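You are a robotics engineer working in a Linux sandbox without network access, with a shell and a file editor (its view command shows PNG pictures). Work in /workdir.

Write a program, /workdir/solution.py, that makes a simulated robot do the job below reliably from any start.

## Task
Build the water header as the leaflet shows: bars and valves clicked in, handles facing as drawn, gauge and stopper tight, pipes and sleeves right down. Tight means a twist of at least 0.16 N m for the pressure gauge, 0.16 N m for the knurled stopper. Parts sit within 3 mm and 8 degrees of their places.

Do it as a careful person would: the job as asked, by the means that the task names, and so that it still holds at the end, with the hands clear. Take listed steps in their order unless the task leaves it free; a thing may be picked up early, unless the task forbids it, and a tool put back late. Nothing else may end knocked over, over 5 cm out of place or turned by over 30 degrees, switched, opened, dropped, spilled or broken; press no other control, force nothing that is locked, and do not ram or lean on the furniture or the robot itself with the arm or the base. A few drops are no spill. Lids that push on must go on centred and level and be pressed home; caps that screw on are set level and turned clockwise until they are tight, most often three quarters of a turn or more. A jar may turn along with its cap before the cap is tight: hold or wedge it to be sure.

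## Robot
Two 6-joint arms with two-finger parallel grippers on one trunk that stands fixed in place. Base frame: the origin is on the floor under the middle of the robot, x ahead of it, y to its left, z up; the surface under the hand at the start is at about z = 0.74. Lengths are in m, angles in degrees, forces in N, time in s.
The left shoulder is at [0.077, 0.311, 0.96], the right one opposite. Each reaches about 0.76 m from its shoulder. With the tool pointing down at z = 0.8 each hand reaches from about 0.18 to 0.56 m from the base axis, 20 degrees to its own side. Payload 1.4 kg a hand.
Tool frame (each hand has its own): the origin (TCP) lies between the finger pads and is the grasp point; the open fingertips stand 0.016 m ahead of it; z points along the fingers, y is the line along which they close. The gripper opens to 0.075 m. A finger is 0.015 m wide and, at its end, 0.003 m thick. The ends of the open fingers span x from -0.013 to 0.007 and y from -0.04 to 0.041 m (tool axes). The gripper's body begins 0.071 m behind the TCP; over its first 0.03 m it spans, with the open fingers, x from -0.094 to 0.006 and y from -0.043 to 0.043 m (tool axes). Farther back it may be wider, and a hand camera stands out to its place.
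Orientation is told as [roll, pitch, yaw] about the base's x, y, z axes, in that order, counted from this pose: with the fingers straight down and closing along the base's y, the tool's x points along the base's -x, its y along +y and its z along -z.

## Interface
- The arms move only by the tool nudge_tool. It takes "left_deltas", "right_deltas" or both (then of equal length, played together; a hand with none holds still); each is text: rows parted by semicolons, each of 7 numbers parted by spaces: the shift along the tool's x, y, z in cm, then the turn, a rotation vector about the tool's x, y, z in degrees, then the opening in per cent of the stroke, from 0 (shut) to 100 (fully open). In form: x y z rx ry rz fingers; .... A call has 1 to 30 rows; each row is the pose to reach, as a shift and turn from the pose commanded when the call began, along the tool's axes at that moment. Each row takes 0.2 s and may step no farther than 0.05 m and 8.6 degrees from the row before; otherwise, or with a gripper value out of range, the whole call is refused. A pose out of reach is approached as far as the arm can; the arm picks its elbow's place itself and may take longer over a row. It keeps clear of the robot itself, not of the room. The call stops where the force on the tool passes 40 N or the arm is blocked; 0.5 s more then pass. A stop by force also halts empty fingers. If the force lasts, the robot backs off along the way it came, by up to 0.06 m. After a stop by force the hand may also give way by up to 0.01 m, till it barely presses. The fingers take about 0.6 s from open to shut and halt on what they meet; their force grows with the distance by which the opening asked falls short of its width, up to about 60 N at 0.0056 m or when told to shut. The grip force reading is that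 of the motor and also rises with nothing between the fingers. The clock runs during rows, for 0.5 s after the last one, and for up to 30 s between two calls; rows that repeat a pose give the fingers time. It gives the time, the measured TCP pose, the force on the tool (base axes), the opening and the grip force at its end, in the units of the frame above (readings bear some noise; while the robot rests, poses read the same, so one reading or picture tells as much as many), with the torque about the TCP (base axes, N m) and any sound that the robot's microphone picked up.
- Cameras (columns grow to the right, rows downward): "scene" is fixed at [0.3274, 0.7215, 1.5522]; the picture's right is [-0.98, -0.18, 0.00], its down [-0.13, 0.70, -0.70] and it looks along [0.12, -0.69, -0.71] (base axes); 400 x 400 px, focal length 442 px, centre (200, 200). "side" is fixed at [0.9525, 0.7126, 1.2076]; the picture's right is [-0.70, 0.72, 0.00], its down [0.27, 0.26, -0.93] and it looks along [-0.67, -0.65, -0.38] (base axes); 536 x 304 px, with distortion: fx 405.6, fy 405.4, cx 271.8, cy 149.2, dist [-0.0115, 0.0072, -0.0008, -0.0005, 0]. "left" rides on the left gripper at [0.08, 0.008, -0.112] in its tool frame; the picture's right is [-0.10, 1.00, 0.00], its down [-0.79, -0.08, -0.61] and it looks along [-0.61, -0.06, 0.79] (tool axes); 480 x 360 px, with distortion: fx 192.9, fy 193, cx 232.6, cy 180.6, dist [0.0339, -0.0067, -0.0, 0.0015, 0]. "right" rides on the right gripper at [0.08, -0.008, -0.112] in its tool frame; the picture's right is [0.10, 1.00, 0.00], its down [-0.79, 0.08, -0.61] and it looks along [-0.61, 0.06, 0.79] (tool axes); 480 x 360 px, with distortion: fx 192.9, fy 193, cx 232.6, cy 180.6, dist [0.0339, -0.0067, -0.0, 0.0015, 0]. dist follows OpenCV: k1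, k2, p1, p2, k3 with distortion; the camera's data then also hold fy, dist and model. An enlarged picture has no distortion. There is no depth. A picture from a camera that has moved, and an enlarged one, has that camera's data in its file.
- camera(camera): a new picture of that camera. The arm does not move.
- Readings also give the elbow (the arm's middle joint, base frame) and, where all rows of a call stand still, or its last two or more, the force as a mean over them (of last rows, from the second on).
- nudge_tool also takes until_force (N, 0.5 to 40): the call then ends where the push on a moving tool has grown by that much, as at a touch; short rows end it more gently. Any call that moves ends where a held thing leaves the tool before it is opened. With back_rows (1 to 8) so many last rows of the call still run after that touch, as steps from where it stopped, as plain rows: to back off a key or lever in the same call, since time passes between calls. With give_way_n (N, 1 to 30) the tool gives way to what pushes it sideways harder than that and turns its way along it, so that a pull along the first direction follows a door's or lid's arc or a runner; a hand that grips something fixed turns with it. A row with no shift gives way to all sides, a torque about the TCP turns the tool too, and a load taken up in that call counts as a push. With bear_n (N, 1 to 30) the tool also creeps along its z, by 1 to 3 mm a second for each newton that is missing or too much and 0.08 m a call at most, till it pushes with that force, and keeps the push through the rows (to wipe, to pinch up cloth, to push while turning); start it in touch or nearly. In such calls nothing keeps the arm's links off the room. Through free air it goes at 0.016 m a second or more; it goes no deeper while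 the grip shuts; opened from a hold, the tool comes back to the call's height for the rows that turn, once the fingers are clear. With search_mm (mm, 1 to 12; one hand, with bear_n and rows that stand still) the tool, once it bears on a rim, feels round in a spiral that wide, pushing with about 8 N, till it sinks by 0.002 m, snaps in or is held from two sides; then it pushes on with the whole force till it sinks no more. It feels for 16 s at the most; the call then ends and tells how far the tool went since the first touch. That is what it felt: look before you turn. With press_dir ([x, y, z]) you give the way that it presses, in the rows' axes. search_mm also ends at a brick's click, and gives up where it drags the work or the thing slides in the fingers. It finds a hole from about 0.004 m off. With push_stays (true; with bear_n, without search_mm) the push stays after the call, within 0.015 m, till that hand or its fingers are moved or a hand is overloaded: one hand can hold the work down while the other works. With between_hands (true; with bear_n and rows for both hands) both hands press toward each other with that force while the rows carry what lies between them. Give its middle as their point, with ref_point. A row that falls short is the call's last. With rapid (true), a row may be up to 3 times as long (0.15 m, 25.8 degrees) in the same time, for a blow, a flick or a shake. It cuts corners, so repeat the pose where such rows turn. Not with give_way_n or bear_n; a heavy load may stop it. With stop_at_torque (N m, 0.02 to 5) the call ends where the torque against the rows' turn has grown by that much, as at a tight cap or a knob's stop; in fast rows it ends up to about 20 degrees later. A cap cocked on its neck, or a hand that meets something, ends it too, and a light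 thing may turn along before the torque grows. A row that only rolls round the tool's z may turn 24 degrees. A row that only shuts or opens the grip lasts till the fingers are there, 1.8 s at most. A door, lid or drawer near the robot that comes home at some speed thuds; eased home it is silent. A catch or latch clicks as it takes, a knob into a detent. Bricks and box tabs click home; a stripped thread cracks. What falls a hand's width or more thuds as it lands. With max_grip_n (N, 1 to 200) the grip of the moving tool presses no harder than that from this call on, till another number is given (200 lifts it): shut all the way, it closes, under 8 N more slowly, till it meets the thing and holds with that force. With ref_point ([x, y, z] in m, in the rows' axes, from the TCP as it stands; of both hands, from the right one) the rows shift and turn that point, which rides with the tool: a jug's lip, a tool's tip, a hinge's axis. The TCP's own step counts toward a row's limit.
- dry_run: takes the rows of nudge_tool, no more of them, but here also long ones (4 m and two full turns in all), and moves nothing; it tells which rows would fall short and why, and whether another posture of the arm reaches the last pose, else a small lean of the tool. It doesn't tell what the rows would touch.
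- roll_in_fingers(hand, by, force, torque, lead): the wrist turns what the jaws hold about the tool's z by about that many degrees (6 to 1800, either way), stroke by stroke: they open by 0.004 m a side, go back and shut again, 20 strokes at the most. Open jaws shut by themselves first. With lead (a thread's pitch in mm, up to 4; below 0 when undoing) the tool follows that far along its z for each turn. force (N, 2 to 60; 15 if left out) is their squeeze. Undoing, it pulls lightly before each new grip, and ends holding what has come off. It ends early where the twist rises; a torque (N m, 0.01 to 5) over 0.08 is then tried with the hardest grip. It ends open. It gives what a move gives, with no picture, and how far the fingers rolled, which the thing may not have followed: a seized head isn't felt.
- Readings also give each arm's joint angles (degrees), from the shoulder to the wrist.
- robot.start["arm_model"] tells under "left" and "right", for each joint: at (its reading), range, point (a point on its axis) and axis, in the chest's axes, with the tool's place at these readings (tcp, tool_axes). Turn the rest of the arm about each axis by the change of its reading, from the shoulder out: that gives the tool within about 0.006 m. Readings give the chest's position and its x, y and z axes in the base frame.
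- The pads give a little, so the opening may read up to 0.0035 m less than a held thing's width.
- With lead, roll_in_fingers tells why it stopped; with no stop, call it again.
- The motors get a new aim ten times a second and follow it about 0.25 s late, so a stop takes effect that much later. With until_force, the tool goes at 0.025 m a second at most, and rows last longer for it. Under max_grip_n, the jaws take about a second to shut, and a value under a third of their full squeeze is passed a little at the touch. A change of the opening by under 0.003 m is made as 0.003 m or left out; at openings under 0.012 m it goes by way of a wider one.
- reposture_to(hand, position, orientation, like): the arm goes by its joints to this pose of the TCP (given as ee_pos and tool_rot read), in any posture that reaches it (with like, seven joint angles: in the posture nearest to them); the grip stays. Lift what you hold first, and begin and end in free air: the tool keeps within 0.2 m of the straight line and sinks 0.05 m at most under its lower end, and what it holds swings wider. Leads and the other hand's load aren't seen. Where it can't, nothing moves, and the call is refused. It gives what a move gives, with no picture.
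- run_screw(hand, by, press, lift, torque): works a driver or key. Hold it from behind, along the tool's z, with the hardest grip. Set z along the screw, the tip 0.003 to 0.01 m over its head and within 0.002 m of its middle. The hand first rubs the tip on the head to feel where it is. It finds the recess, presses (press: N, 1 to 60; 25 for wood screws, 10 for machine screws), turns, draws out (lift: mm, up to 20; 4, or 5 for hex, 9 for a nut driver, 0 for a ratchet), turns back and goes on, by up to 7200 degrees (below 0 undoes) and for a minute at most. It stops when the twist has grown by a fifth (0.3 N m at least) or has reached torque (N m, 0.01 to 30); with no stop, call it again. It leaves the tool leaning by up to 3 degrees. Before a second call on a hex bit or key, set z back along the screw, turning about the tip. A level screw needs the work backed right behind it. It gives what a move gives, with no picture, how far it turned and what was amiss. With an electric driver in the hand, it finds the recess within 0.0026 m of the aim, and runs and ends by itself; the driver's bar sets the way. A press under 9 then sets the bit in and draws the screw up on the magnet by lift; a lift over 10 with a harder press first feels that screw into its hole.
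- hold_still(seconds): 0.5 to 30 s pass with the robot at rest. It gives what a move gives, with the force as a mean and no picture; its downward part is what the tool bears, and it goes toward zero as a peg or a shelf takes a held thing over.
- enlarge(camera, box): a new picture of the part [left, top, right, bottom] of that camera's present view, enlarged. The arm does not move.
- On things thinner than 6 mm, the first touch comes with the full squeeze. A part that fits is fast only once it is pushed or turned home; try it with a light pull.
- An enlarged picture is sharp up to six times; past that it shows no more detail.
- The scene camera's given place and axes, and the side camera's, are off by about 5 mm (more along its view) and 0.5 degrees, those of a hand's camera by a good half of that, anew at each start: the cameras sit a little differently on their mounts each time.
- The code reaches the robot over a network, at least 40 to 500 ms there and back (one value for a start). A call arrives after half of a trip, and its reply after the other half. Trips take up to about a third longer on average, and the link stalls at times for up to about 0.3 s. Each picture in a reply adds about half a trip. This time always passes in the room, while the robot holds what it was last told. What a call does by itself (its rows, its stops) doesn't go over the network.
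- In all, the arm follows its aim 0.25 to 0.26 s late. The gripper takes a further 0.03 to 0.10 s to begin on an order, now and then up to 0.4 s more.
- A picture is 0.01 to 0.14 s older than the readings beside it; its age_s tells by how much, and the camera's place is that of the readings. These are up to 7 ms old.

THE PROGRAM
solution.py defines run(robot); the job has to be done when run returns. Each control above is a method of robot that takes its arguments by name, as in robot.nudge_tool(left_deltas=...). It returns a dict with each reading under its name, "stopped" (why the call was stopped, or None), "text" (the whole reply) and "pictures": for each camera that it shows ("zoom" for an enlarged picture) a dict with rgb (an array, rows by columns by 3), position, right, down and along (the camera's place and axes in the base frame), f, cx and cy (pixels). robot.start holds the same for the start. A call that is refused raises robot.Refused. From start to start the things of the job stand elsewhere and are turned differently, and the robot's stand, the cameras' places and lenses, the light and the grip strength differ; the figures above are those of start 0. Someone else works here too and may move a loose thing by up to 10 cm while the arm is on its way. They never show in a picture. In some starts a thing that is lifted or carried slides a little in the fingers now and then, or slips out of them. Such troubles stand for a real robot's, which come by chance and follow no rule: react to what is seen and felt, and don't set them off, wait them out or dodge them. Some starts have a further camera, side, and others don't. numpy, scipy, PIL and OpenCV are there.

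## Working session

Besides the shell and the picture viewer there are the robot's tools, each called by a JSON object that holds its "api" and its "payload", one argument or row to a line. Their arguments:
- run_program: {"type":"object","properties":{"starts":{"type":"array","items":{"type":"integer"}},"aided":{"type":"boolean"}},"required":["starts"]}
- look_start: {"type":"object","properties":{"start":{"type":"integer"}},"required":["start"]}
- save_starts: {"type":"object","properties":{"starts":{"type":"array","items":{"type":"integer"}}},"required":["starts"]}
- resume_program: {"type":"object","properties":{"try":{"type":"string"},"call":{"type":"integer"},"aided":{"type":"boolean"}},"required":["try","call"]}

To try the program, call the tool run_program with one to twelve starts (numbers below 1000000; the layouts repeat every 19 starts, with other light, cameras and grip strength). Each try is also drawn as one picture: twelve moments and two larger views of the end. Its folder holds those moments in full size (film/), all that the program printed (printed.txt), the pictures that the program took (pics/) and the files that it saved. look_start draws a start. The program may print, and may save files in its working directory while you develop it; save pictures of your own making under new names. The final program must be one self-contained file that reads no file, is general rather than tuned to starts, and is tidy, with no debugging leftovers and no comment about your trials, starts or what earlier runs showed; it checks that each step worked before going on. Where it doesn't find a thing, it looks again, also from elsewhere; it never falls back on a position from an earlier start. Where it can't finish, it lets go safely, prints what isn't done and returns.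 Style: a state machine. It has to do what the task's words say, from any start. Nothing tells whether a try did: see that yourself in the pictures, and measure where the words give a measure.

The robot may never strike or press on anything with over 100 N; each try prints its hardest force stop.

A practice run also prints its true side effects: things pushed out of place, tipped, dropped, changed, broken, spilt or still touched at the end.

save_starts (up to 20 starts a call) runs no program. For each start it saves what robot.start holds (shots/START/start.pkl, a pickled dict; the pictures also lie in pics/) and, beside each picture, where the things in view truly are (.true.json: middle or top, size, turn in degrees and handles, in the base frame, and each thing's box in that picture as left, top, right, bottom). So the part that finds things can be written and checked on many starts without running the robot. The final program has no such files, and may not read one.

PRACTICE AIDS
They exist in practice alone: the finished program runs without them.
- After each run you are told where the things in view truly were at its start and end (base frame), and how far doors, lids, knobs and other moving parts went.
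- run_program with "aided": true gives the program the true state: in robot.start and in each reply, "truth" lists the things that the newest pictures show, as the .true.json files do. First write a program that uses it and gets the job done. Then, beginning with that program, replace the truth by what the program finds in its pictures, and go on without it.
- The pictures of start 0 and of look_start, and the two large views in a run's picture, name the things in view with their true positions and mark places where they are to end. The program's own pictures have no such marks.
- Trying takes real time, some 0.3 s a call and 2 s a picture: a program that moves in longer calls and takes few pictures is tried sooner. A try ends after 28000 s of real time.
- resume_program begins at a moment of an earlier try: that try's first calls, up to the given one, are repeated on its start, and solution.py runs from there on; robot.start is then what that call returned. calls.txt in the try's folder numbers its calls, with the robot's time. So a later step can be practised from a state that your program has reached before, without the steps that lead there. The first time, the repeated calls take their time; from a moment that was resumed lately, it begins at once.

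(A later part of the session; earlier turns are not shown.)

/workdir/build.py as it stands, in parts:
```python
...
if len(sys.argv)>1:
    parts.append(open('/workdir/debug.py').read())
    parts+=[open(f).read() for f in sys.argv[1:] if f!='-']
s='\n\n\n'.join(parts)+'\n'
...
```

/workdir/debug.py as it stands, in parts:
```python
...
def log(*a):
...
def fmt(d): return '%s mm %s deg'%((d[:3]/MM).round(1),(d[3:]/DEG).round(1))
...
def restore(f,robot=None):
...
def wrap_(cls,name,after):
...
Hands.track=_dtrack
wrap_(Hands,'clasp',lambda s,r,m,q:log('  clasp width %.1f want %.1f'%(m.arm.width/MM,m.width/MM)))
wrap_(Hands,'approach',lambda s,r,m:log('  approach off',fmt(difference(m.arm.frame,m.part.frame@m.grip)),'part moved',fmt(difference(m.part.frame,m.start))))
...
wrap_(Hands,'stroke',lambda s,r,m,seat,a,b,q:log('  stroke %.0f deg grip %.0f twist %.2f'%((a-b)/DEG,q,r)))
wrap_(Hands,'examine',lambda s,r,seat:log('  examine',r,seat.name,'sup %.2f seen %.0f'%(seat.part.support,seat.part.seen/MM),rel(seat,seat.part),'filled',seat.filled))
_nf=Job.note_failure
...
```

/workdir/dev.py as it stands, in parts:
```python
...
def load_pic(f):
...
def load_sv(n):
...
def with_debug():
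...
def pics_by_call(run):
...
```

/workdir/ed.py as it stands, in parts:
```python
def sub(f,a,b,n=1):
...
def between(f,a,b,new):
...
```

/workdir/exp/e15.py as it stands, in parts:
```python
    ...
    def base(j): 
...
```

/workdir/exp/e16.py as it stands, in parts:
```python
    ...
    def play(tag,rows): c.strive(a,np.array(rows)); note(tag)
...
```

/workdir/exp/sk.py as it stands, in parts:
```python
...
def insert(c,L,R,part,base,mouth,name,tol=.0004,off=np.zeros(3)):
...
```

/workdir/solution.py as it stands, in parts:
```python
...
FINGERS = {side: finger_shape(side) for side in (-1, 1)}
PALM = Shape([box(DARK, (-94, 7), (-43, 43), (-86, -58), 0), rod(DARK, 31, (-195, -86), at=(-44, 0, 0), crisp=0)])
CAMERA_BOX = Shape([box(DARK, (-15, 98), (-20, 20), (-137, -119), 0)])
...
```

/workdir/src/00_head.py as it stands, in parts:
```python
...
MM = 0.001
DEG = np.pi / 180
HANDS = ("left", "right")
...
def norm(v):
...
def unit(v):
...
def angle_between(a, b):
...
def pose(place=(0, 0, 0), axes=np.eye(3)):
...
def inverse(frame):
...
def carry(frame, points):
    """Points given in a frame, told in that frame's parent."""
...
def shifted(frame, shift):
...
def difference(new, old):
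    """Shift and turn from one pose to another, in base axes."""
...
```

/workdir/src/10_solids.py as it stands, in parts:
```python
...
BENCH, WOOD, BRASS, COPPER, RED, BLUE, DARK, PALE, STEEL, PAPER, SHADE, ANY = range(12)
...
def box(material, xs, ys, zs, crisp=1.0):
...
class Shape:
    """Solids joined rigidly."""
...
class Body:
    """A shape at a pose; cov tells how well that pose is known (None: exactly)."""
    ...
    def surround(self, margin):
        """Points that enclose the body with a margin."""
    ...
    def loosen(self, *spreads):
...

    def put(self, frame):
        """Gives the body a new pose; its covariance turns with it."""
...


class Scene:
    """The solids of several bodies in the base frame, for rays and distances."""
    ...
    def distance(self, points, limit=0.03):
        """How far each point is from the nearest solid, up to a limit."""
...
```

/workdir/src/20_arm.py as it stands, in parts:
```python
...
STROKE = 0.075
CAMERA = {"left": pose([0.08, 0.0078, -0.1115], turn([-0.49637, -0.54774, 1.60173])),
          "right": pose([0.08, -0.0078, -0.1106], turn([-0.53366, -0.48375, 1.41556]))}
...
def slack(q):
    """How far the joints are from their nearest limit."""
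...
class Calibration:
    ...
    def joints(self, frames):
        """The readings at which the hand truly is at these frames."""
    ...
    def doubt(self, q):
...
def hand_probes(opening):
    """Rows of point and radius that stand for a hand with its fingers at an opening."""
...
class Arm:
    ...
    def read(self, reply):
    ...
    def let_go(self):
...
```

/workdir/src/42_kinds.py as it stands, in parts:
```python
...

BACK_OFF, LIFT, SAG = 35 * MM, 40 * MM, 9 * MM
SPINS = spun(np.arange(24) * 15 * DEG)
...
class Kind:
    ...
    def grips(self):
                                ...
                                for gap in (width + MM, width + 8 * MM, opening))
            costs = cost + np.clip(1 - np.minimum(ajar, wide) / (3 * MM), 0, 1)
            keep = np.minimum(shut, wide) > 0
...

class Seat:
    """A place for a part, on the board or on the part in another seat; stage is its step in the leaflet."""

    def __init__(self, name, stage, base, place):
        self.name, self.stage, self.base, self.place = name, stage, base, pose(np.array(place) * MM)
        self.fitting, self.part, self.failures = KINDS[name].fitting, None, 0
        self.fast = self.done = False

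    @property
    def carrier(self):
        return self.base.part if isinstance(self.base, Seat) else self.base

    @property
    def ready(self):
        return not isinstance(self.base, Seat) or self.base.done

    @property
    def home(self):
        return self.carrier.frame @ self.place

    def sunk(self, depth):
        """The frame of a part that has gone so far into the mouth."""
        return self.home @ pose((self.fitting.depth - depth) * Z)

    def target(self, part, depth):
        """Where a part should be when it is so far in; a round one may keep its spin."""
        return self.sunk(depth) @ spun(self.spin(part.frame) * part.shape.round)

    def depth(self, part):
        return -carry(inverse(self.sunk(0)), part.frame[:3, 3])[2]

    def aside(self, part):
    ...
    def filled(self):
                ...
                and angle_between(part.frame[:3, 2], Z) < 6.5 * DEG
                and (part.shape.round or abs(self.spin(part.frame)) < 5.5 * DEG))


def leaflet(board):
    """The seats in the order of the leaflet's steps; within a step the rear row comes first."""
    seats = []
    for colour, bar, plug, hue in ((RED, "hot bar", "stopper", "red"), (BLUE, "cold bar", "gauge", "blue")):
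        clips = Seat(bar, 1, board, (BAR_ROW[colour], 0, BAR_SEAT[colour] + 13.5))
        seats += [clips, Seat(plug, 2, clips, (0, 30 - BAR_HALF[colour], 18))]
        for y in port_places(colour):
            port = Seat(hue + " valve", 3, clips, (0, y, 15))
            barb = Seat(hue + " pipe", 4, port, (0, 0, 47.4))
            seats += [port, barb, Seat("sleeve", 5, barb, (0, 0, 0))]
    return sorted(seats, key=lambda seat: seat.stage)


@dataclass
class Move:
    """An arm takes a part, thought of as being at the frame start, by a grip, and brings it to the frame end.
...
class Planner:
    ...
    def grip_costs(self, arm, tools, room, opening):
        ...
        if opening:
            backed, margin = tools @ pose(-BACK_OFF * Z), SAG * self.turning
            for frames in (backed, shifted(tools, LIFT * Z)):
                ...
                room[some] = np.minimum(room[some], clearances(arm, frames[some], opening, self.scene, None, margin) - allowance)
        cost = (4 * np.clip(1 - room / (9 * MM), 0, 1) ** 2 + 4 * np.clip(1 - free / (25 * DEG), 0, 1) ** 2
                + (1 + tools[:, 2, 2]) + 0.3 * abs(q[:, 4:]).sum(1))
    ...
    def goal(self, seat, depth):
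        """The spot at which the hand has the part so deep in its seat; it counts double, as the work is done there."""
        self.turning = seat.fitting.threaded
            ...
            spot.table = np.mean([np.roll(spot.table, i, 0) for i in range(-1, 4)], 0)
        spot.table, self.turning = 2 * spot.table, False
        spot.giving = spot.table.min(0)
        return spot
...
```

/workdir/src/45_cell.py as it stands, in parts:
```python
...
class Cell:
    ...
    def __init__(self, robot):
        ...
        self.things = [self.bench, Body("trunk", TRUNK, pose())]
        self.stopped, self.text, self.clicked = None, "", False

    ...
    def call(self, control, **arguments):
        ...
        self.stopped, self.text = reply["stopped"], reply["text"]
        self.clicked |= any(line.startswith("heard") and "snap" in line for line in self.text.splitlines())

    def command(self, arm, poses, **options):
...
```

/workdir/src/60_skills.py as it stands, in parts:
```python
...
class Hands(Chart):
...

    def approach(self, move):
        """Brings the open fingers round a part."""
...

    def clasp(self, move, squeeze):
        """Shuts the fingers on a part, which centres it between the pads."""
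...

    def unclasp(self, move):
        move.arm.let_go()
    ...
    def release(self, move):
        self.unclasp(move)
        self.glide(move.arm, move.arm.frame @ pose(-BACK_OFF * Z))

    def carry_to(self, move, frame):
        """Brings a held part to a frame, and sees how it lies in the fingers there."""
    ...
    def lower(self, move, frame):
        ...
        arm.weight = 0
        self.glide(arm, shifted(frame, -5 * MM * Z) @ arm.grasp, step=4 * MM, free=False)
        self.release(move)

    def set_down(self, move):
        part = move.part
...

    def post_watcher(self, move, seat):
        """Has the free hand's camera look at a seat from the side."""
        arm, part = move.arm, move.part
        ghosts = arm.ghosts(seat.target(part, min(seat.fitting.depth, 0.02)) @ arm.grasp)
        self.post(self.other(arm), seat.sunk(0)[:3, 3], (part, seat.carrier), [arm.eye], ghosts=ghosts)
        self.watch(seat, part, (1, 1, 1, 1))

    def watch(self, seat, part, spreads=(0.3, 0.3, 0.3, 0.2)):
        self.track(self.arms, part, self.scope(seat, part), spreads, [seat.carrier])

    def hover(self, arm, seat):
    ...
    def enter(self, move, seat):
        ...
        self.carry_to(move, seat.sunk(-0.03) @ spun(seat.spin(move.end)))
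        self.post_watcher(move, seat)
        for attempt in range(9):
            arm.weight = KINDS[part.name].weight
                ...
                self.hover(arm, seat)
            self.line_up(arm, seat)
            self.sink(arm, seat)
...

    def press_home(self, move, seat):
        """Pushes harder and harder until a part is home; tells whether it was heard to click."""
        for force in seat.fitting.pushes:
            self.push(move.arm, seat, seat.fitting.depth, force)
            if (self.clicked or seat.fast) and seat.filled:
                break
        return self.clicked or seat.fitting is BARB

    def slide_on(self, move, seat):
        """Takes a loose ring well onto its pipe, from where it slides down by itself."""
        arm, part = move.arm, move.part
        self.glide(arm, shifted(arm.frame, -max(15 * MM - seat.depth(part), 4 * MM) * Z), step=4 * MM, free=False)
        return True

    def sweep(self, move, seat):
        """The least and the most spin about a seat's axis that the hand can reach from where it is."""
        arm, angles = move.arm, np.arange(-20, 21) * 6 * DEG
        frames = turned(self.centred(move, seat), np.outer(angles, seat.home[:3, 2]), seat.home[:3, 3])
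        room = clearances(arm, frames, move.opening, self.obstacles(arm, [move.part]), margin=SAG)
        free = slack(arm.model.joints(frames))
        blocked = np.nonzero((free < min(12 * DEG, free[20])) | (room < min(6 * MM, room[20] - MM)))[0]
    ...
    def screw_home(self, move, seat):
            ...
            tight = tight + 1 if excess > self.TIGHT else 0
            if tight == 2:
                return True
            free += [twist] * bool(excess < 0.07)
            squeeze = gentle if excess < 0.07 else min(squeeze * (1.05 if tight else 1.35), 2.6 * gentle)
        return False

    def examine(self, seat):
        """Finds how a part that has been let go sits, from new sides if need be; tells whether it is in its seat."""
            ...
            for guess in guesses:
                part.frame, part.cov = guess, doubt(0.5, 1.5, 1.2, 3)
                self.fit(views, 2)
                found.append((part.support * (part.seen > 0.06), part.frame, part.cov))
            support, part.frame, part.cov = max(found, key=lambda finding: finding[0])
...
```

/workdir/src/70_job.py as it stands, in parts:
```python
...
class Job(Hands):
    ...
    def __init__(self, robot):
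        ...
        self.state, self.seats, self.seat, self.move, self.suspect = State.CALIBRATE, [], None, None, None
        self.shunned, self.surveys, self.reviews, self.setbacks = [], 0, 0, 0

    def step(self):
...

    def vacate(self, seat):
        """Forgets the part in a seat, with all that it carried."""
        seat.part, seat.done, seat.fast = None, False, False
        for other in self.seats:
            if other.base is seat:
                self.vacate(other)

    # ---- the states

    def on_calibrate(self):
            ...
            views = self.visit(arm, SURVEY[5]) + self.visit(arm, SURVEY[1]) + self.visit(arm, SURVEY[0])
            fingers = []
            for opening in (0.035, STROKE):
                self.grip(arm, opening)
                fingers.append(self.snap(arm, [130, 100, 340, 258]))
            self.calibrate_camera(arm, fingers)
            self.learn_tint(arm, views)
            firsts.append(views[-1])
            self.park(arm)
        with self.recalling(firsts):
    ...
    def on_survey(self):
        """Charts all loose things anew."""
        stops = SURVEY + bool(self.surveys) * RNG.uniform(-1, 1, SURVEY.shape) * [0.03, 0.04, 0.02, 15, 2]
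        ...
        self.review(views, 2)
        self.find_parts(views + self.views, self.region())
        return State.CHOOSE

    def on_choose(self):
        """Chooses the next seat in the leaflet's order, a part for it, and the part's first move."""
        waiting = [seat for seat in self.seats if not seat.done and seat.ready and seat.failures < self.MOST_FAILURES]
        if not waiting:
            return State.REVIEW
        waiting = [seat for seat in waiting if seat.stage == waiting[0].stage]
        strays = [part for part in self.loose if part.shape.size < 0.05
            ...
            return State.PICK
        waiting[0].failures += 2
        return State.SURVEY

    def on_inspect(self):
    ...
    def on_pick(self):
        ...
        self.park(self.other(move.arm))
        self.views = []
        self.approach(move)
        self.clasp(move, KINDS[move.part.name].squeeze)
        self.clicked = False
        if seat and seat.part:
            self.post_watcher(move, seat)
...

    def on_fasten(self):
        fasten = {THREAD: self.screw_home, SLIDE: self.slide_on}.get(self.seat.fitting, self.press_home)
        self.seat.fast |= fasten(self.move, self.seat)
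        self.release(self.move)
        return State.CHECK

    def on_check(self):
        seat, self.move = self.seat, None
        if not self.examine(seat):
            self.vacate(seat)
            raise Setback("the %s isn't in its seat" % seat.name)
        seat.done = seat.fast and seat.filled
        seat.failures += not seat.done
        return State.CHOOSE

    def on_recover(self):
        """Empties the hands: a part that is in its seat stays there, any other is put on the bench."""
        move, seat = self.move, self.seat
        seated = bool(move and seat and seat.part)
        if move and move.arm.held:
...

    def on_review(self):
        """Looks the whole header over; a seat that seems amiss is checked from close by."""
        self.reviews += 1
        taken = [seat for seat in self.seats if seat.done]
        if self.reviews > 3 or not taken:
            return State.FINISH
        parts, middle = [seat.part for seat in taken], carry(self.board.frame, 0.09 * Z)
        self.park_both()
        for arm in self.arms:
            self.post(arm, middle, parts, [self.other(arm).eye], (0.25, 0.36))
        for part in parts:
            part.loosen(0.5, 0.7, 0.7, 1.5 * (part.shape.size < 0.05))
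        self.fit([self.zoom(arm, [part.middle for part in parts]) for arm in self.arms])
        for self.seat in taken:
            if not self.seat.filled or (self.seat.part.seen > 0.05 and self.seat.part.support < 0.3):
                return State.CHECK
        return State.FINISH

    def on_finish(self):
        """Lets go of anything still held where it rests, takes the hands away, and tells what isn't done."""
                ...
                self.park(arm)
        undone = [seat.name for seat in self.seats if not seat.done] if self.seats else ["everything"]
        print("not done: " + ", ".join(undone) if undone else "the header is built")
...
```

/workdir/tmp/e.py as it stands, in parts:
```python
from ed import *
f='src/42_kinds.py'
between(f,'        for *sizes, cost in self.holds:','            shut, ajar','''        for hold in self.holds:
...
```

```bash
cd /workdir; cat > exp/t_mount3.py <<'EOF'
exec(open('/workdir/dev.py').read()); with_debug()
def cases():
    for n in range(19):
        start,rec=load_sv(n)
        for h in HANDS: yield '%d%s'%(n,h[0]),h,[(p,w) for tag,hh,p,w,_ in rec if tag=='fingers' and hh==h]
    for run in ('043_start40','043_start41','043_start43','043_start93'):
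        P=pics_by_call(run); zs=[n for n in P if 'zoom' in P[n]][:4]
        for h,ns in zip(HANDS,(zs[:2],zs[2:])):
            yield run[-2:]+h[0],h,[(load_pic(P[n])|{},w) for n,w in zip(ns,(.0349,.0749))]
BACKDROP=Shape([box(WOOD,(-900,900),(-900,900),(300,310),0)])
def cal(h,views,off,cov,back,s=2):
    mount = Body("camera", CAMERA_BOX, CAMERA[h]@pose(off) @ pose(-CAMERA_BOX.middle), cov); sup=[]
    for searches in (s, 0):
        for view in views:
            fingers = [Body("finger", FINGERS[side], pose(side * view.width / 2 * Y)) for side in (-1, 1)]
            view.mount, view.frame = mount, mount.frame @ pose(CAMERA_BOX.middle)
            Fit([view], fingers + [Body("palm", PALM, pose())]+[Body('b',BACKDROP,pose())]*back).run(searches).commit()
            mount.cov = mount.cov * 1.5; searches = 0; sup+=[f.support for f in fingers]
    return view.frame,np.mean(sup[-4:])
if __name__=='__main__':
  for i,(name,h,pw) in enumerate(cases()):
    if str(i%2) not in sys.argv[1:]: continue
    views=[]
    for p,w in pw:
        p['rgb']=np.ascontiguousarray(p['rgb']); v=View(p); v.width=w; v.tint=np.array([.33,-.38,4.7]); v.adapt(v.tint); views.append(v)
    out=[]
    for cov,back,s in((doubt(3,4.5,.25,.25),0,2),(doubt(5,5,.25,.25),1,3)):
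        F,sup=cal(h,views,np.zeros(3),cov,back,s); out.append('%s %.2f'%((difference(inverse(CAMERA[h])@F,pose())[:3]/MM).round(1),sup))
    print(i,name,[round(float(w),4) for p,w in pw],*out)
EOF
python - <<'EOF'
import re
exec(open('/workdir/dev.py').read()); with_debug()
for run in ('043_start40','043_start41','043_start43','043_start93'):
    j=restore(sorted(glob.glob('/workdir/runs/%s/ck/*SURVEY.pkl'%run))[0]); print([a.tint for a in j.arms])
EOF
./T exp/t_mount3.py 0 1
```

```text
[array([ 0.31, -0.39,  4.52], dtype=float32), array([ 0.24, -0.28,  4.81], dtype=float32)]
[array([ 0.29, -0.38,  4.84], dtype=float32), array([ 0.19, -0.26,  5.05], dtype=float32)]
[array([ 0.2 , -0.31,  4.82], dtype=float32), array([ 0.21, -0.28,  4.73], dtype=float32)]
[array([ 0.27, -0.37,  4.78], dtype=float32), array([ 0.34, -0.37,  4.69], dtype=float32)]
0 0l [0.035, 0.075] [-0.3  0.6 -2.5] 0.92 [-0.3  0.6 -2.5] 0.78
1 0r [0.035, 0.075] [-1.   1.7 -2.1] 0.85 [-1.   1.7 -2.1] 0.76
2 1l [0.035, 0.0749] [ 1.5 -2.2  3.2] 0.87 [ 1.5 -2.2  3.2] 0.78
3 1r [0.035, 0.0749] [-1.3 -2.3 -1.8] 0.87 [-1.3 -2.2 -1.8] 0.79
4 2l [0.035, 0.075] [-1.9 -4.5  2.6] 0.89 [-1.9 -4.6  2.6] 0.77
5 2r [0.035, 0.075] [-0.  -0.6 -7.6] 0.85 [-0.  -0.6 -7.6] 0.80
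6 3l [0.0351, 0.0749] [1.3 1.4 7.6] 0.84 [1.3 1.4 7.7] 0.77
7 3r [0.0351, 0.0749] [-3.5 -2.4  7.7] 0.91 [-3.5 -2.4  7.7] 0.81
8 4l [0.035, 0.0749] [ 0.5 -0.7  0.2] 0.94 [ 0.5 -0.8  0.2] 0.86
9 4r [0.035, 0.0749] [-1.9  2.1 -2.8] 0.77 [-1.8  2.1 -2.8] 0.72
10 5l [0.035, 0.075] [ 1.4 -0.5  2. ] 0.94 [ 1.4 -0.5  2. ] 0.81
11 5r [0.035, 0.075] [-1.   0.5 -8. ] 0.90 [-1.   0.4 -8. ] 0.82
12 6l [0.0351, 0.0749] [-0.7 -0.9  2. ] 0.83 [-0.7 -0.9  2. ] 0.74
13 6r [0.0351, 0.0749] [0.3 0.4 4.9] 0.89 [0.2 0.4 4.9] 0.77
14 7l [0.035, 0.0749] [ 0.8 -1.8 -2.7] 0.89 [ 0.8 -1.8 -2.7] 0.78
15 7r [0.035, 0.0749] [ 1.6 -2.3 -2.3] 0.75 [ 1.6 -2.3 -2.3] 0.66
16 8l [0.0351, 0.0751] [-2.1 -2.4  0.1] 0.80 [-2.1 -2.5  0.1] 0.72
17 8r [0.0351, 0.0751] [-2.3 -0.6 -1.3] 0.75 [-0.8 -0.2 -3.7] 0.71
18 9l [0.0351, 0.075] [-3.4 -2.5 -5.5] 0.78 [-3.4 -2.5 -5.6] 0.74
19 9r [0.0351, 0.075] [-0.6  0.6 -4. ] 0.73 [-0.7  0.6 -4. ] 0.68
20 10l [0.035, 0.075] [ 0.8 -3.2  2.6] 0.93 [ 0.8 -3.2  2.7] 0.87
21 10r [0.035, 0.075] [-3.1 -0.6 -0.8] 0.85 [-3.2 -0.6 -0.8] 0.80
22 11l [0.035, 0.075] [2.6 1.3 2.1] 0.94 [2.6 1.3 2.1] 0.84
23 11r [0.035, 0.075] [-3.   0.3  2.7] 0.85 [-3.1  0.3  2.7] 0.77
24 12l [0.035, 0.0751] [-0.5 -1.1  4.6] 0.88 [-0.5 -1.2  4.6] 0.77
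25 12r [0.035, 0.0751] [ 2.7  1.2 -4.3] 0.78 [ 2.8  1.2 -4.3] 0.70
26 13l [0.035, 0.075] [ 5.6 -4.  -1.9] 0.93 [ 5.7 -4.1 -1.9] 0.82
27 13r [0.035, 0.075] [-0.2  2.1 -7.5] 0.89 [-0.2  2.2 -7.5] 0.81
28 14l [0.035, 0.075] [ 1.9 -1.4  5.1] 0.94 [ 1.9 -1.4  5.1] 0.79
29 14r [0.035, 0.075] [-0.3  3.1  3.9] 0.93 [-0.3  3.2  3.9] 0.81
30 15l [0.035, 0.075] [-0.9  2.5 -3.1] 0.83 [-1.   2.4 -3.1] 0.71
31 15r [0.035, 0.075] [-0.8  0.5 -2.8] 0.72 [ 0.7  0.8 -4.8] 0.64
32 16l [0.035, 0.0751] [ 1.6 -0.9 -1. ] 0.80 [ 1.6 -1.  -1. ] 0.70
33 16r [0.035, 0.0751] [ 4.3  2.8 -0. ] 0.74 [ 4.3  2.8 -0. ] 0.70
34 17l [0.0349, 0.0751] [2.4 0.4 6.4] 0.89 [2.4 0.4 6.4] 0.83
35 17r [0.0349, 0.0751] [ 0.4 -0.  -6.5] 0.84 [ 0.4 -0.1 -6.5] 0.78
36 18l [0.035, 0.075] [-0.8  0.1  4.3] 0.82 [-0.9  0.   4.3] 0.72
37 18r [0.035, 0.075] [0.9 1.6 0.7] 0.91 [0.9 1.6 0.7] 0.84
38 40l [0.0349, 0.0749] [ 0.7 -0.6  3.3] 0.88 [ 0.7 -0.6  3.3] 0.76
39 40r [0.0349, 0.0749] [-0.8  3.3  4.4] 0.77 [-0.8  3.4  4.4] 0.69
40 41l [0.0349, 0.0749] [2.1 2.7 7.2] 0.79 [2.  2.7 7.2] 0.70
41 41r [0.0349, 0.0749] [ 1.9 -0.9  5.7] 0.74 [ 2.  -0.9  5.6] 0.70
42 43l [0.0349, 0.0749] [-0.5  0.   8.6] 0.91 [-0.5  0.   8.7] 0.80
43 43r [0.0349, 0.0749] [ 2.6  0.3 -0.4] 0.86 [ 2.7  0.4 -0.4] 0.79
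44 93l [0.0349, 0.0749] [-0.5 -4.  -1.7] 0.91 [-0.5 -4.  -1.6] 0.82
45 93r [0.0349, 0.0749] [-1.  -3.9  2. ] 0.88 [-0.9 -3.9  2. ] 0.77
```

```bash
cd /workdir; cat ed.py; cat > tmp/e1.py <<'EOF'
import sys; sys.path.insert(0,'/workdir')
from ed import *
S='src/'
# ---- camera mount
between(S+'45_cell.py','    def calibrate_camera(self, arm, views):','        return min(finger.support for finger in fingers)\n','''    @staticmethod
    def fit_mount(hand, views):
        """Fits the camera's place on the hand to views of the fingers; gives how well that went, and the place."""
        mount, supports = Body("camera", CAMERA_BOX, CAMERA[hand] @ pose(-CAMERA_BOX.middle), doubt(4, 5, 0.25, 0.25)), []
        for i, view in enumerate(2 * views):
            fingers = [Body("finger", FINGERS[side], pose(side * view.width / 2 * Y)) for side in (-1, 1)]
            view.mount, view.frame = mount, mount.frame @ pose(CAMERA_BOX.middle)
            Fit([view], fingers + [Body("palm", PALM, pose())]).run(0 if i else 3).commit()
            mount.cov = mount.cov * 1.5
            supports += [finger.support for finger in fingers]
        return np.mean(supports), view.frame

    def calibrate_camera(self, arm, views):
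        """Finds where the camera sits on the hand, from views of the fingers at two openings."""
        fits = [self.fit_mount(arm.hand, order) for order in 2 * (views, views[::-1])]
        support, arm.camera = max(fits, key=lambda fit: fit[0])
        if support < 0.45:
            raise Setback("the %s camera doesn't show the fingers" % arm.hand)
''')
EOF
echo
```

```text
def sub(f,a,b,n=1):
    f='/workdir/'+f; s=open(f).read(); assert a in s,(f,a); open(f,'w').write(s.replace(a,b) if n==0 else s.replace(a,b,n))
def between(f,a,b,new):
    f='/workdir/'+f; s=open(f).read(); i=s.index(a); j=s.index(b,i+1) if b else len(s); open(f,'w').write(s[:i]+new+s[j:])
```

```bash
cd /workdir; cat > tmp/e1.py <<'EOF'
import sys; sys.path.insert(0,'/workdir')
from ed import *
S='src/'
# ---- camera mount
between(S+'45_cell.py','    def calibrate_camera(self, arm, views):',None,'''    @staticmethod
    def fit_mount(hand, views):
        """Fits the camera's place on a hand to views of its fingers; gives how well they suit, and that place."""
        mount, supports = Body("camera", CAMERA_BOX, CAMERA[hand] @ pose(-CAMERA_BOX.middle), doubt(4, 5, 0.25, 0.25)), []
        for i, view in enumerate(2 * views):
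            fingers = [Body("finger", FINGERS[side], pose(side * view.width / 2 * Y)) for side in (-1, 1)]
            view.mount, view.frame = mount, mount.frame @ pose(CAMERA_BOX.middle)
            Fit([view], fingers + [Body("palm", PALM, pose())]).run(0 if i else 3).commit()
            mount.cov = mount.cov * 1.5
            supports += [finger.support for finger in fingers]
        return np.mean(supports), view.frame

    def calibrate_camera(self, arm, views):
        """Finds where the camera sits on the hand, from views of the fingers at two openings."""
        fits = [self.fit_mount(arm.hand, order) for order in 2 * (views, views[::-1])]
        support, arm.camera = max(fits, key=lambda fit: fit[0])
        if support < 0.4:
            raise Setback("the %s camera doesn't show the fingers" % arm.hand)


''')
sub(S+'70_job.py','''            fingers = []
            for opening in (0.035, STROKE):''','''            self.learn_tint(arm, views)
            fingers = []
            for opening in (0.035, STROKE):''')
sub(S+'70_job.py','''            self.calibrate_camera(arm, fingers)
            self.learn_tint(arm, views)
''','''            self.calibrate_camera(arm, fingers)
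''')
# ---- clicks
sub(S+'45_cell.py','self.stopped, self.text, self.clicked = None, "", False','self.stopped, self.text, self.clicks = None, "", 0')
sub(S+'45_cell.py','''        self.clicked |= any(line.startswith("heard") and "snap" in line for line in self.text.splitlines())
''','''        heard = " ".join(line for line in self.text.splitlines() if line.startswith("heard"))
        self.clicks += heard.count("snap") - heard.count("pop")
''')
# ---- rocking
sub(S+'10_solids.py','''    def put(self, frame):''','''    def rock(self, pivot, angle):
        """Allows for a lean by so many degrees about a pivot."""
        ways = np.c_[np.cross([X, Y], self.middle - pivot), [X, Y]] * angle * DEG
        self.cov = self.cov + ways.T @ ways

    def put(self, frame):''')
# ---- seats
between(S+'42_kinds.py','class Seat:','    @property\n    def carrier','''class Seat:
    """A place for a part, on the board or on the part in another seat; stage is its step in the leaflet.

    fast: the part has clicked or is tight, or needs neither; done: nothing more is to be tried here.
    """

    PATIENCE = 3

    def __init__(self, name, stage, base, place):
        self.name, self.stage, self.base, self.place = name, stage, base, pose(np.array(place) * MM)
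        self.fitting, self.failures, self.tried = KINDS[name].fitting, 0, False
        self.vacate()

    def vacate(self):
        self.part, self.done = None, False
        self.undo()

    def undo(self):
        self.fast = self.fitting in (BARB, SLIDE)

    @property
    def chain(self):
        """This seat and those that bear it, from the board up."""
        return (self.base.chain if isinstance(self.base, Seat) else []) + [self]

    @property
    def pivot(self):
        """The middle of the port in which a valve, with all that it carries, has a little play."""
        return carry(self.chain[1].home, 6 * MM * Z)

''')
sub(S+'42_kinds.py','''                and (part.shape.round or abs(self.spin(part.frame)) < 5.5 * DEG))
''','''                and (part.shape.round or abs(self.spin(part.frame)) < 5.5 * DEG))

    @property
    def overhang(self):
        """How far the middle of a pipe stands aside of its valve's port."""
        return (self.part.middle - self.pivot) * [1, 1, 0] * (self.fitting is BARB)

    @property
    def sound(self):
        return self.fast and self.filled and norm(self.overhang) < 2 * MM

    def judge(self):
        """Settles, after a look, whether there is more to do here; a part that is down isn't tried for ever."""
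        if self.depth(self.part) < self.fitting.depth - 3 * MM:
            self.undo()
        self.failures += not self.sound
        self.done = self.sound or (self.filled and self.failures >= self.PATIENCE)
''')
sub(S+'42_kinds.py','''        return (self.part.middle - self.pivot) * [1, 1, 0] * (self.fitting is BARB)''','''        return (self.part.middle - self.pivot) * [1, 1, 0] if self.fitting is BARB else np.zeros(3)''')
# ---- planner
sub(S+'42_kinds.py','costs = cost + np.clip(1 - np.minimum(ajar, wide) / (3 * MM), 0, 1)','costs = cost + 1.5 * np.clip(1 - np.minimum(ajar, wide) / (3.8 * MM), 0, 1)')
between(S+'42_kinds.py','''            backed, margin = tools @ pose''','''        cost = (4 * np.clip''','''            free = np.minimum(free, slack(arm.model.joints(shifted(tools, LIFT * Z))) + 2 * DEG)
            for frames in (tools, shifted(tools, LIFT / 2 * Z)):
                some = (free > 5 * DEG) & (room > 0)
                room[some] = np.minimum(room[some], clearances(arm, frames[some], opening, self.scene, None, SAG * self.turning))
''')
sub(S+'42_kinds.py','''        """The spot at which the hand has the part so deep in its seat; it counts double, as the work is done there."""''','''        """The spot at which the hand has the part so deep in its seat.

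        It counts double, as the work is done there; a hand that leans far pushes poorly.
        """''')
sub(S+'42_kinds.py','''        spot.table, self.turning = 2 * spot.table, False
''','''        tilts = np.tile(angle_between(self.kind.grips[0][:, :3, 2], -Z), len(self.cell.arms))
        weakness = 6 * np.maximum(tilts / (25 * DEG) - 1.4, 0) ** 2 * bool(seat.fitting.pushes)
        spot.table, self.turning = 2 * spot.table + weakness, False
''')
sub(S+'42_kinds.py','BACK_OFF, LIFT, SAG = 35 * MM, 40 * MM, 9 * MM','LIFT, SAG = 40 * MM, 9 * MM')
# ---- skills
K=S+'60_skills.py'
between(K,'    def approach(self, move):','    def clasp(','''    def lane(self, move, frame):
        """The shift that takes the hand from a grip at a frame clear of the part, and the opening for it.

        Both are chosen to leave the fingers the most room; the upright way comes first, as the arm errs most in height.
        """
        scene, alone, options = Scene(self.things), Scene([move.part]), []
        for rank, way in enumerate(unit(np.array([Z, Z - frame[:3, 2], -frame[:3, 2]]))):
            shifts = np.outer(np.arange(15) * 5 * MM, way)
            frames = shifted(frame, shifts)
            reach = max(np.argmin(np.r_[slack(move.arm.model.joints(frames)) > 2 * DEG, False]) - 1, 3)
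            clear = alone.distance(carry(frames, hand_probes(0)[:, :3])).min(1)
            last = min(reach, 7 + np.argmax(np.r_[clear[7:] > 10 * MM, True]))
            for opening in np.minimum(move.opening + np.array([0, 6, 13]) * MM, STROKE):
                probes = hand_probes(opening)
                gaps = (scene.distance(carry(frames[:last + 1], probes[:, :3]), 0.06) - probes[:, 3]).min(0)
                cost = np.log(np.exp(-gaps / (2 * MM)).sum() + 1) + 0.2 * rank + 15 * opening
                options.append((cost + 2 * np.clip(1 - clear[last] / (10 * MM), 0, 1), shifts[last], opening))
        return min(options, key=lambda option: option[0])[1:]

    def approach(self, move):
        """Brings the open fingers round a part."""
        arm, part = move.arm, move.part
        part.put(move.start)
        shift, opening = self.lane(move, part.frame @ move.grip)
        self.grip(arm, opening)
        self.travel(arm, shifted(part.frame @ move.grip, shift))
        for body in self.things:
            if body.name == "tray":
                body.loosen(2, 0.01, 0.01, 0.7)
        lean = 0.7 if part.frame[2, 2] > 0.99 else 2
        part.loosen(3, 0.7, lean, 3)
        self.look(arm, 2)
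        for _ in range(2):
            self.track([arm], part, part.surround(12 * MM), (1, 0.3, lean / 2, 1))
            if norm(difference(part.frame, move.start)[:3]) > 15 * MM:
                raise Setback("the %s has moved" % part.name)
            if self.close_in(move, shift):
                return
            self.glide(arm, shifted(arm.frame, shift))
        raise Setback("the fingers don't get round the %s" % part.name)

    def close_in(self, move, shift):
        """Takes the open hand down its lane to the grip; tells whether it got there."""
        arm, part = move.arm, move.part
        goal = part.frame @ move.grip
        if norm(np.cross(difference(goal, arm.frame)[:3], unit(shift))) > 5 * MM:
            self.glide(arm, shifted(goal, shift), step=5 * MM)
        self.glide(arm, shifted(goal, 0.8 * shift), goal, step=7 * MM, free=False)
        self.track([arm], part, part.surround(12 * MM), (0.5, 0.2, 0.3, 0.5))
        self.steer(arm, pose(), part.frame @ move.grip, np.array([0.7, 0.7, 1, 0.01, 0.01, 0.01]), 1.2 * MM)
        return norm(difference(part.frame @ move.grip, arm.frame)[:3]) < 4.5 * MM

''')
between(K,'    def unclasp(self, move):','    def carry_to(','''    def unclasp(self, arm, opening):
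        arm.let_go()
        self.relax(arm)
        self.grip(arm, opening)

    def release(self, move):
        shift, opening = self.lane(move, move.arm.frame)
        self.unclasp(move.arm, opening)
        self.glide(move.arm, shifted(move.arm.frame, shift), step=9 * MM)

''')
sub(K,'self.unclasp(move)\n','self.unclasp(arm, move.opening)\n',0)
sub(K,'''        self.track(self.arms, part, self.scope(seat, part), spreads, [seat.carrier])
''','''        if seat.fitting in (BARB, SLIDE):
            seat.carrier.rock(seat.pivot, 0.4 * spreads[2])
        self.track(self.arms, part, self.scope(seat, part), spreads, [seat.carrier])
''')
sub(K,'''    def post_watcher(self, move, seat):
        """Has the free hand's camera look at a seat from the side."""
        arm, part = move.arm, move.part
        ghosts = arm.ghosts(seat.target(part, min(seat.fitting.depth, 0.02)) @ arm.grasp)
        self.post(self.other(arm), seat.sunk(0)[:3, 3], (part, seat.carrier), [arm.eye], ghosts=ghosts)
''','''    def post_watcher(self, move, seat, anew=False):
        """Has the free hand's camera look at a seat from the side; if anew, from another one than before."""
        arm, part = move.arm, move.part
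        ghosts = arm.ghosts(seat.target(part, min(seat.fitting.depth, 0.02)) @ arm.grasp)
        eyes = [arm.eye] + [self.other(arm).eye] * anew
        self.post(self.other(arm), seat.sunk(0)[:3, 3], (part, seat.carrier), eyes, ghosts=ghosts)
''')
between(K,'''        self.post_watcher(move, seat)
        for attempt in range(9):''','''            self.line_up(arm, seat)''','''        seat.tried = True
        for attempt in range(9):
            arm.weight = KINDS[part.name].weight
            if attempt % 3 == 0:
                self.post_watcher(move, seat, attempt > 0)
            if attempt % 3 == 0 or seat.depth(part) > 3 * MM:
                self.hover(arm, seat)
''')
between(K,'    def press_home(self, move, seat):','    def slide_on(','''    def press_home(self, move, seat):
        """Pushes harder and harder until a part is home, or the arm can do no more."""
        pushes = seat.fitting.pushes
        for force in pushes:
            self.push(move.arm, seat, seat.fitting.depth, force)
            seat.fast |= self.clicks > 0
            if self.stopped or (seat.fast and seat.filled and (self.clicks or force > pushes[0])):
                break
        for _ in range(4):
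            if self.right_up(move.arm, seat):
                break
            self.watch(seat, move.part, (0.7, 0.3, 1.5, 0.3))

    def right_up(self, arm, seat):
        """Steers the middle of a pipe over its valve's port; tells whether it was there already."""
        spot = inverse(arm.grasp) @ pose(seat.part.shape.middle)
        target = shifted(arm.frame @ spot, -seat.overhang)
        return self.steer(arm, spot, target, np.array([1, 1, 0.3, 0.005, 0.005, 0.005]), 1.1 * MM, taps=2)

''')
sub(K,'''step=4 * MM, free=False)
        return True

    def sweep''','''step=4 * MM, free=False)

    def sweep''')
sub(K,'''            if tight == 2:
                return True
''','''            if tight == 2:
                seat.fast = True
                return
''')
sub(K,'''            squeeze = gentle if excess < 0.07 else min(squeeze * (1.05 if tight else 1.35), 2.6 * gentle)
        return False
''','''            growth = np.interp(excess, (0.1, self.TIGHT, 0.3), (1.35, 1.1, 1))
            squeeze = gentle if excess < 0.07 else min(squeeze * growth, 2.6 * gentle)
''')
sub(K,'''                part.frame, part.cov = guess, doubt(0.5, 1.5, 1.2, 3)
''','''                part.frame, part.cov = guess, doubt(0.5, 1.5, 1.2, 3)
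                self.allow_play(seat, 0.7)
''')
sub(K,'''    def examine(self, seat):''','''    @staticmethod
    def allow_play(seat, angle):
        """Allows for a lean of the valve under a seat, with all that it carries up to there."""
        if seat.fitting in (BARB, SLIDE):
            for each in seat.chain[1:]:
                each.part.rock(seat.pivot, angle)

    def examine(self, seat):''')
# ---- job
J=S+'70_job.py'
sub(J,'''        self.shunned, self.surveys, self.reviews, self.setbacks = [], 0, 0, 0
''','''        self.shunned, self.doubted, self.surveys, self.setbacks, self.reviewed = [], [], 0, 0, False
''')
between(J,'    def vacate(self, seat):','    # ---- the states','''    def vacate(self, seat):
        """Forgets the part in a seat, with all that it carried."""
        for other in self.seats:
            if seat in other.chain:
                other.vacate()

''')
sub(J,'''        self.find_parts(views + self.views, self.region())
        return State.CHOOSE
''','''        self.find_parts(views + self.views, self.region())
        for seat in self.seats:
            if seat.tried and seat.ready and not seat.part and self.missing([seat.name]):
                seat.part, seat.tried = Body(seat.name, KINDS[seat.name].shape, seat.home, doubt(1, 1, 1, 1)), False
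                self.things.append(seat.part)
                self.doubted.append(seat)
        return State.CHOOSE
''')
sub(J,'''        """Charts all loose things anew."""''','''        """Charts all loose things anew; a part that has gone missing may be in the seat that was tried."""''')
sub(J,'''        waiting = [seat for seat in self.seats if not seat.done and seat.ready and seat.failures < self.MOST_FAILURES]
        if not waiting:
            return State.REVIEW
''','''        self.doubted = [seat for seat in self.doubted if seat.part]
        if self.doubted:
            self.seat = self.doubted.pop(0)
            return State.CHECK
        waiting = [seat for seat in self.seats if not seat.done and seat.ready and seat.failures < self.MOST_FAILURES]
        if not waiting:
            return State.FINISH if self.reviewed else State.REVIEW
''')
sub(J,'''        waiting[0].failures += 2
        return State.SURVEY
''','''        self.seat = waiting[0]
        self.seat.failures += 2
        return State.CHECK if self.seat.part else State.SURVEY
''')
sub(J,'''        self.views = []
        self.approach(move)
        self.clasp(move, KINDS[move.part.name].squeeze)
        self.clicked = False
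''','''        self.views, self.clicks, self.reviewed = [], 0, False
        self.approach(move)
        self.clasp(move, KINDS[move.part.name].squeeze)
''')
between(J,'    def on_fasten(self):','    def on_recover(self):','''    def on_fasten(self):
        fasten = {THREAD: self.screw_home, SLIDE: self.slide_on}.get(self.seat.fitting, self.press_home)
        fasten(self.move, self.seat)
        self.release(self.move)
        return State.CHECK

    def on_check(self):
        """Sees how a part sits; if something was heard to pop out, the bar under it is pressed again."""
        seat, self.move, clicks, self.clicks = self.seat, None, self.clicks, 0
        seat.fast |= clicks > 0 and bool(seat.fitting.pushes)
        if clicks < 0:
            seat.chain[0].fast = seat.chain[0].done = False
        if not self.examine(seat):
            self.vacate(seat)
            raise Setback("the %s isn't in its seat" % seat.name)
        seat.judge()
        return State.CHOOSE

''')
between(J,'    def on_review(self):','    def on_finish(self):','''    def on_review(self):
        """Looks the whole header over; the seats that seem amiss are then checked one by one."""
        self.reviewed, self.seat = True, None
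        taken = [seat for seat in self.seats if seat.done]
        parts, middle = [seat.part for seat in taken], carry(self.board.frame, 0.09 * Z)
        self.park_both()
        for arm in self.arms:
            self.post(arm, middle, parts, [self.other(arm).eye], (0.25, 0.36))
        for seat in taken:
            seat.part.loosen(0.4, 0.7, 0.5, 1.5 * (seat.fitting is not CLIP))
            self.allow_play(seat, 0.7)
        self.fit([self.zoom(arm, [middle] + [part.middle for part in parts]) for arm in self.arms], 2)
        self.doubted = [seat for seat in taken if not seat.sound or (seat.part.seen > 0.05 and seat.part.support < 0.3)]
        return State.CHOOSE

''')
sub(J,'undone = [seat.name for seat in self.seats if not seat.done] if self.seats else ["everything"]',
      'undone = [seat.name for seat in self.seats if not (seat.done and seat.fast)] if self.seats else ["everything"]')
# ---- debug
sub('debug.py',"'filled',seat.filled))","'filled',seat.filled,'over',(seat.overhang/MM)[:2]))")
sub('debug.py',"wrap_(Hands,'clasp'","""wrap_(Hands,'lane',lambda s,r,m,f:log('  lane',(r[0]/MM).round(0),'open %.0f'%(r[1]/MM)))
wrap_(Hands,'close_in',lambda s,r,m,f:log('  close_in',r,fmt(difference(m.arm.frame,m.part.frame@m.grip))))
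wrap_(Hands,'right_up',lambda s,r,a,seat:seat.fitting is BARB and log('  right_up',r,(seat.overhang/MM)[:2]))
wrap_(Job,'on_review',lambda s,r:log('  review',' '.join('%s:%.1f/%.1f/%.2f'%(x.name[-5:],x.depth(x.part)/MM,norm(x.overhang)/MM,x.part.support) for x in s.seats if x.part),'DOUBT',[x.name for x in s.doubted]))
wrap_(Cell,'calibrate_camera',lambda s,r,a,v:log('  mount',a.hand,fmt(difference(inverse(CAMERA[a.hand])@a.camera,pose()))))
wrap_(Hands,'clasp'""")
EOF
python tmp/e1.py; cat exp/t_mock.py; cat build.py; grep -n "BACK_OFF\|clicked\|reviews" src/*.py exp/t_*.py debug.py
```

```text
"""offline smoke test of the state machine: ideal arms, no vision"""
src=open('/workdir/exp/t_plan.py').read(); exec(src[:src.index('def job(n)')]); with_debug(); os.chdir('/workdir/tmp')
checkpoint=lambda *a:None
class Mock:
    class Refused(Exception): pass
    def __init__(s,start):
        s.q={h:Arm(h,start).q for h in HANDS}; s.cmd={h:tool_frame(h,s.q[h]) for h in HANDS}; s.w={h:.075 for h in HANDS}; s.t=0; s.start=s.reply(); s.strokes=0
    def reply(s,text=''):
        r={'stopped':None,'text':text,'time_s':s.t}
        for h in HANDS:
            q=s.q[h]; T=tool_frame(h,q); side=-1 if h=='left' else 1
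            r[h+'_joint angles']=np.insert(q/DEG*[side,1,1,1,side,side]+[0,0,0,0,90,0],2,0); r[h+'_ee_pos']=T[:3,3]
            r[h+'_tool_rot']=Rotation.from_matrix(T[:3,:3]@DOWN).as_euler('xyz',degrees=True); r[h+'_gripper_width']=s.w[h]; r[h+'_ft_force']=[0,0,0]
            r[h+'_torque']=[0,0,.1+.3*(getattr(s,'strokes',0)%8>5 and J.state is State.FASTEN)]
        return r
    def nudge_tool(s,left_deltas=None,right_deltas=None,**k):
        h='left' if left_deltas else 'right'; rows=np.array([r.split() for r in (left_deltas or right_deltas).split(';')],float); T0=s.cmd[h]; s.t+=.2*len(rows)+.7
        assert np.isfinite(rows).all() and len(rows)<=30
        for r in rows:
            s.cmd[h]=T0@pose(r[:3]/100,turn(r[3:6]*DEG)); a=joint_angles(h,s.cmd[h]); s.q[h]=np.clip(s.q[h],a-DRAG,a+DRAG)
        if rows[-1,6]==0 and s.w[h]>J.move.width and J.state is State.FASTEN: s.strokes+=1
        s.w[h]=rows[-1,6]*.00075 or J.move.width-.0015
        return s.reply('heard: snap' if J.state is State.FASTEN else '')
    def reposture_to(s,hand,**k): s.cmd[hand]=tool_frame(hand,s.q[hand]); return s.reply()
def ffit(s,views,*a,**k):
    for b in s.things: b.support,b.seen=(.8,.2) if RNG.random()>FAIL else (.1,.2)
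    if s.state is State.ENTER and s.seat.depth(s.move.part)>-.004 and s.seat.depth(s.move.part)<.012: s.move.part.frame=s.seat.target(s.move.part,.005)
    if s.state is State.CHECK: s.seat.part.frame=s.seat.target(s.seat.part,s.seat.fitting.depth)
Cell.fit=ffit; Cell.snap=lambda s,a,b=None:None; Cell.zoom=lambda s,a,p:np.vstack(p).mean()
def ffind(s,views,region):
    for b in ALL:
        if b not in s.things: s.things.append(b)
Chart.find_parts=ffind
def fsurvey(s):
    for a in s.arms: s.park(a)
    return State.CHOOSE
Job.on_survey=fsurvey
FAIL=float(os.environ.get('FAIL',0)); out=[]; log=lambda *a:out.append(' '.join(map(str,a)))
for n in map(int,sys.argv[1:]):
    c=scene(n); m=Mock(c.robot.start); J=Job(m); J.things=c.things; J.board=c.board; J.seats=leaflet(c.board); J.state=State.CHOOSE; ALL=list(J.things); t0=time.time(); out.clear()
    for b in J.things[7:]: b.cov=doubt(1,1,1,1); b.quality=.5
    try:
        while J.state is not State.DONE: J.step()
    except Exception: print(traceback.format_exc(),'\n'.join(out[-5:]))
    open('mock%d.txt'%n,'w').write('\n'.join(out))
    print(n,'done',sum(s.done for s in J.seats),'setbacks',J.setbacks,'sim %.0f real %.0f'%(m.t,time.time()-t0),flush=True)
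"""build.py [extra.py ...] -> solution.py = src/*.py (+ debug + extras)"""
import sys, glob
parts=[open(f).read().rstrip('\n') for f in sorted(glob.glob('/workdir/src/*.py'))]
if len(sys.argv)>1:
    parts.append(open('/workdir/debug.py').read())
    parts+=[open(f).read() for f in sys.argv[1:] if f!='-']
s='\n\n\n'.join(parts)+'\n'
compile(s,'solution.py','exec'); open('/workdir/solution.py','w').write(s); print(len(s.splitlines()),'lines')
src/42_kinds.py:89:    fast: the part has clicked or is tight, or needs neither; done: nothing more is to be tried here.
```

```bash
cd /workdir; cat exp/t_chart.py | head -40; time timeout 560 ./T exp/t_mock.py 2 3 5 8; grep -h "lane" tmp/mock2.txt | head -50 | tr '\n' ' '
```

```text
exec(open('/workdir/dev.py').read())
def compare(c,n):
    from scipy.optimize import linear_sum_assignment
    pairs=[]
    for shape in {shape_of(t['name']) for t in TRUTH[n]}:
        T=[t for t in TRUTH[n] if shape_of(t['name']) is shape]; B=[b for b in c.things if b.shape is shape]
        if not B: continue
        D=np.minimum(norm(np.array([t['centre'] for t in T])[:,None]-np.array([b.middle for b in B])),.06)
        pairs+=[(T[i],B[j]) for i,j in zip(*linear_sum_assignment(D))]
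    A=np.array([t['centre'] for t,b in pairs]); P=np.array([b.middle for t,b in pairs]); w=norm(A-P)<.04
    for it in range(4):
        a=(A[:,0]+1j*A[:,1]); p=P[:,0]+1j*P[:,1]; r=((a-a[w].mean())*np.conj(p-p[w].mean()))[w].sum(); r/=abs(r); e=(p-p[w].mean())*r+a[w].mean()-a; w=abs(e)<max(.003,2*np.median(abs(e)))
    bad=[]
    for (t,b),x,dz in zip(pairs,e,(P-A)[:,2]):
        tilt=angle_between(b.frame[:3,2],Z)/DEG
        if b.shape.reversible: tilt=min(tilt,180-tilt)
        tt=min(t['tilt'],180-t['tilt']) if b.shape.reversible else t['tilt']
        if abs(x)>.003 or abs(dz)>.003 or abs(tilt-tt)>(14 if b.shape is SLEEVE else 6): bad.append('%s e%.0f dz%.0f tilt %.0f/%.0f q%.2f'%(b.name,abs(x)*1e3,dz*1e3,tilt,t['tilt'],b.quality))
    c.to_true=lambda q:((q[0]+1j*q[1])-p[w].mean())*r+a[w].mean()
    return ' '.join('%s%.0f'%(b.name.split()[-1][:2],100*b.quality) for b in c.things[7:])+'\n%d      MISSING %s '%(n,c.missing())+'; '.join(bad)
def chart(n):
    c,V=replay(n,Chart); S=V['survey']; T=[time.time()]
    for a in c.arms: c.learn_tint(a,[v for v in S if v.arm is a])
    c.find_board([S[0],S[9]])
    c.review([S[i+9*k] for i in (0,1,8,6,3,2,7) for k in (0,1)],2); T.append(time.time())
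    c.find_furniture(S); T.append(time.time())
    c.review(S,2); T.append(time.time())
    c.find_parts(S,c.region()); T.append(time.time())
    print(n,round(T[-1]-T[0]),compare(c,n),flush=True)
    pickle.dump([(b.name,b.frame) for b in c.things],open('/workdir/data/scene%d.pkl'%n,'wb'))
    return c,S
if __name__=='__main__':
    for n in map(int,sys.argv[1:]): chart(n)
setback: the fingers don't get round the stopper
the header is built
setback: the fingers don't get round the cold bar
setback: the fingers don't get round the cold bar
setback: the fingers don't get round the gauge
the header is built
setback: the fingers don't get round the cold bar
setback: the fingers don't get round the stopper
the header is built
not done: blue valve, blue pipe, sleeve
2 done 19 setbacks 1 sim 1207 real 35
3 done 19 setbacks 2 sim 1230 real 36
5 done 19 setbacks 3 sim 1414 real 58
8 done 16 setbacks 0 sim 1185 real 37
  lane [ 0.  0. 35.] open 40   lane [ 0.  0. 35.] open 40   lane [-12. -10.  31.] open 46   lane [ 0.  0. 35.] open 46   lane [ 0.  0. 35.] open 46   lane [ 0.  0. 35.] open 46   lane [ 0.  0. 35.] open 51   lane [ 0.  0. 35.] open 51   lane [-14.  11.  41.] open 58   lane [ 0.  0. 35.] open 75   lane [ 0.  0. 45.] open 75   lane [ 0.  0. 55.] open 45   lane [ 0.  0. 55.] open 45   lane [ 0.  0. 55.] open 52   lane [ 0.  0. 55.] open 52   lane [ 0.  0. 55.] open 52   lane [ 0.  0. 55.] open 45   lane [ 0.  0. 55.] open 45   lane [ 0.  0. 55.] open 45   lane [ 0.  0. 55.] open 52   lane [ 0.  0. 50.] open 39   lane [ 0.  0. 70.] open 32   lane [ 0.  0. 70.] open 45   lane [ 0.  0. 70.] open 45   lane [ 0.  0. 70.] open 32   lane [ 0.  0. 70.] open 45   lane [ 0.  0. 70.] open 45   lane [ 0.  0. 70.] open 45   lane [ 0.  0. 70.] open 45   lane [ 0.  0. 45.] open 45   lane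 [ 0.  0. 45.] open 45   lane [ 0.  0. 35.] open 40   lane [ 0.  0. 35.] open 40   lane [ 0.  0. 35.] open 40   lane [ 0.  0. 35.] open 47   lane [ 0.  0. 35.] open 40   lane [ 0.  0. 35.] open 47   lane [ 0.  0. 35.] open 40   lane [ 0.  0. 35.] open 47   lane [ 0.  0. 35.] open 40   lane [ 0.  0. 35.] open 47 
real	1m34.855s
user	2m43.358s
sys	0m3.926s
```

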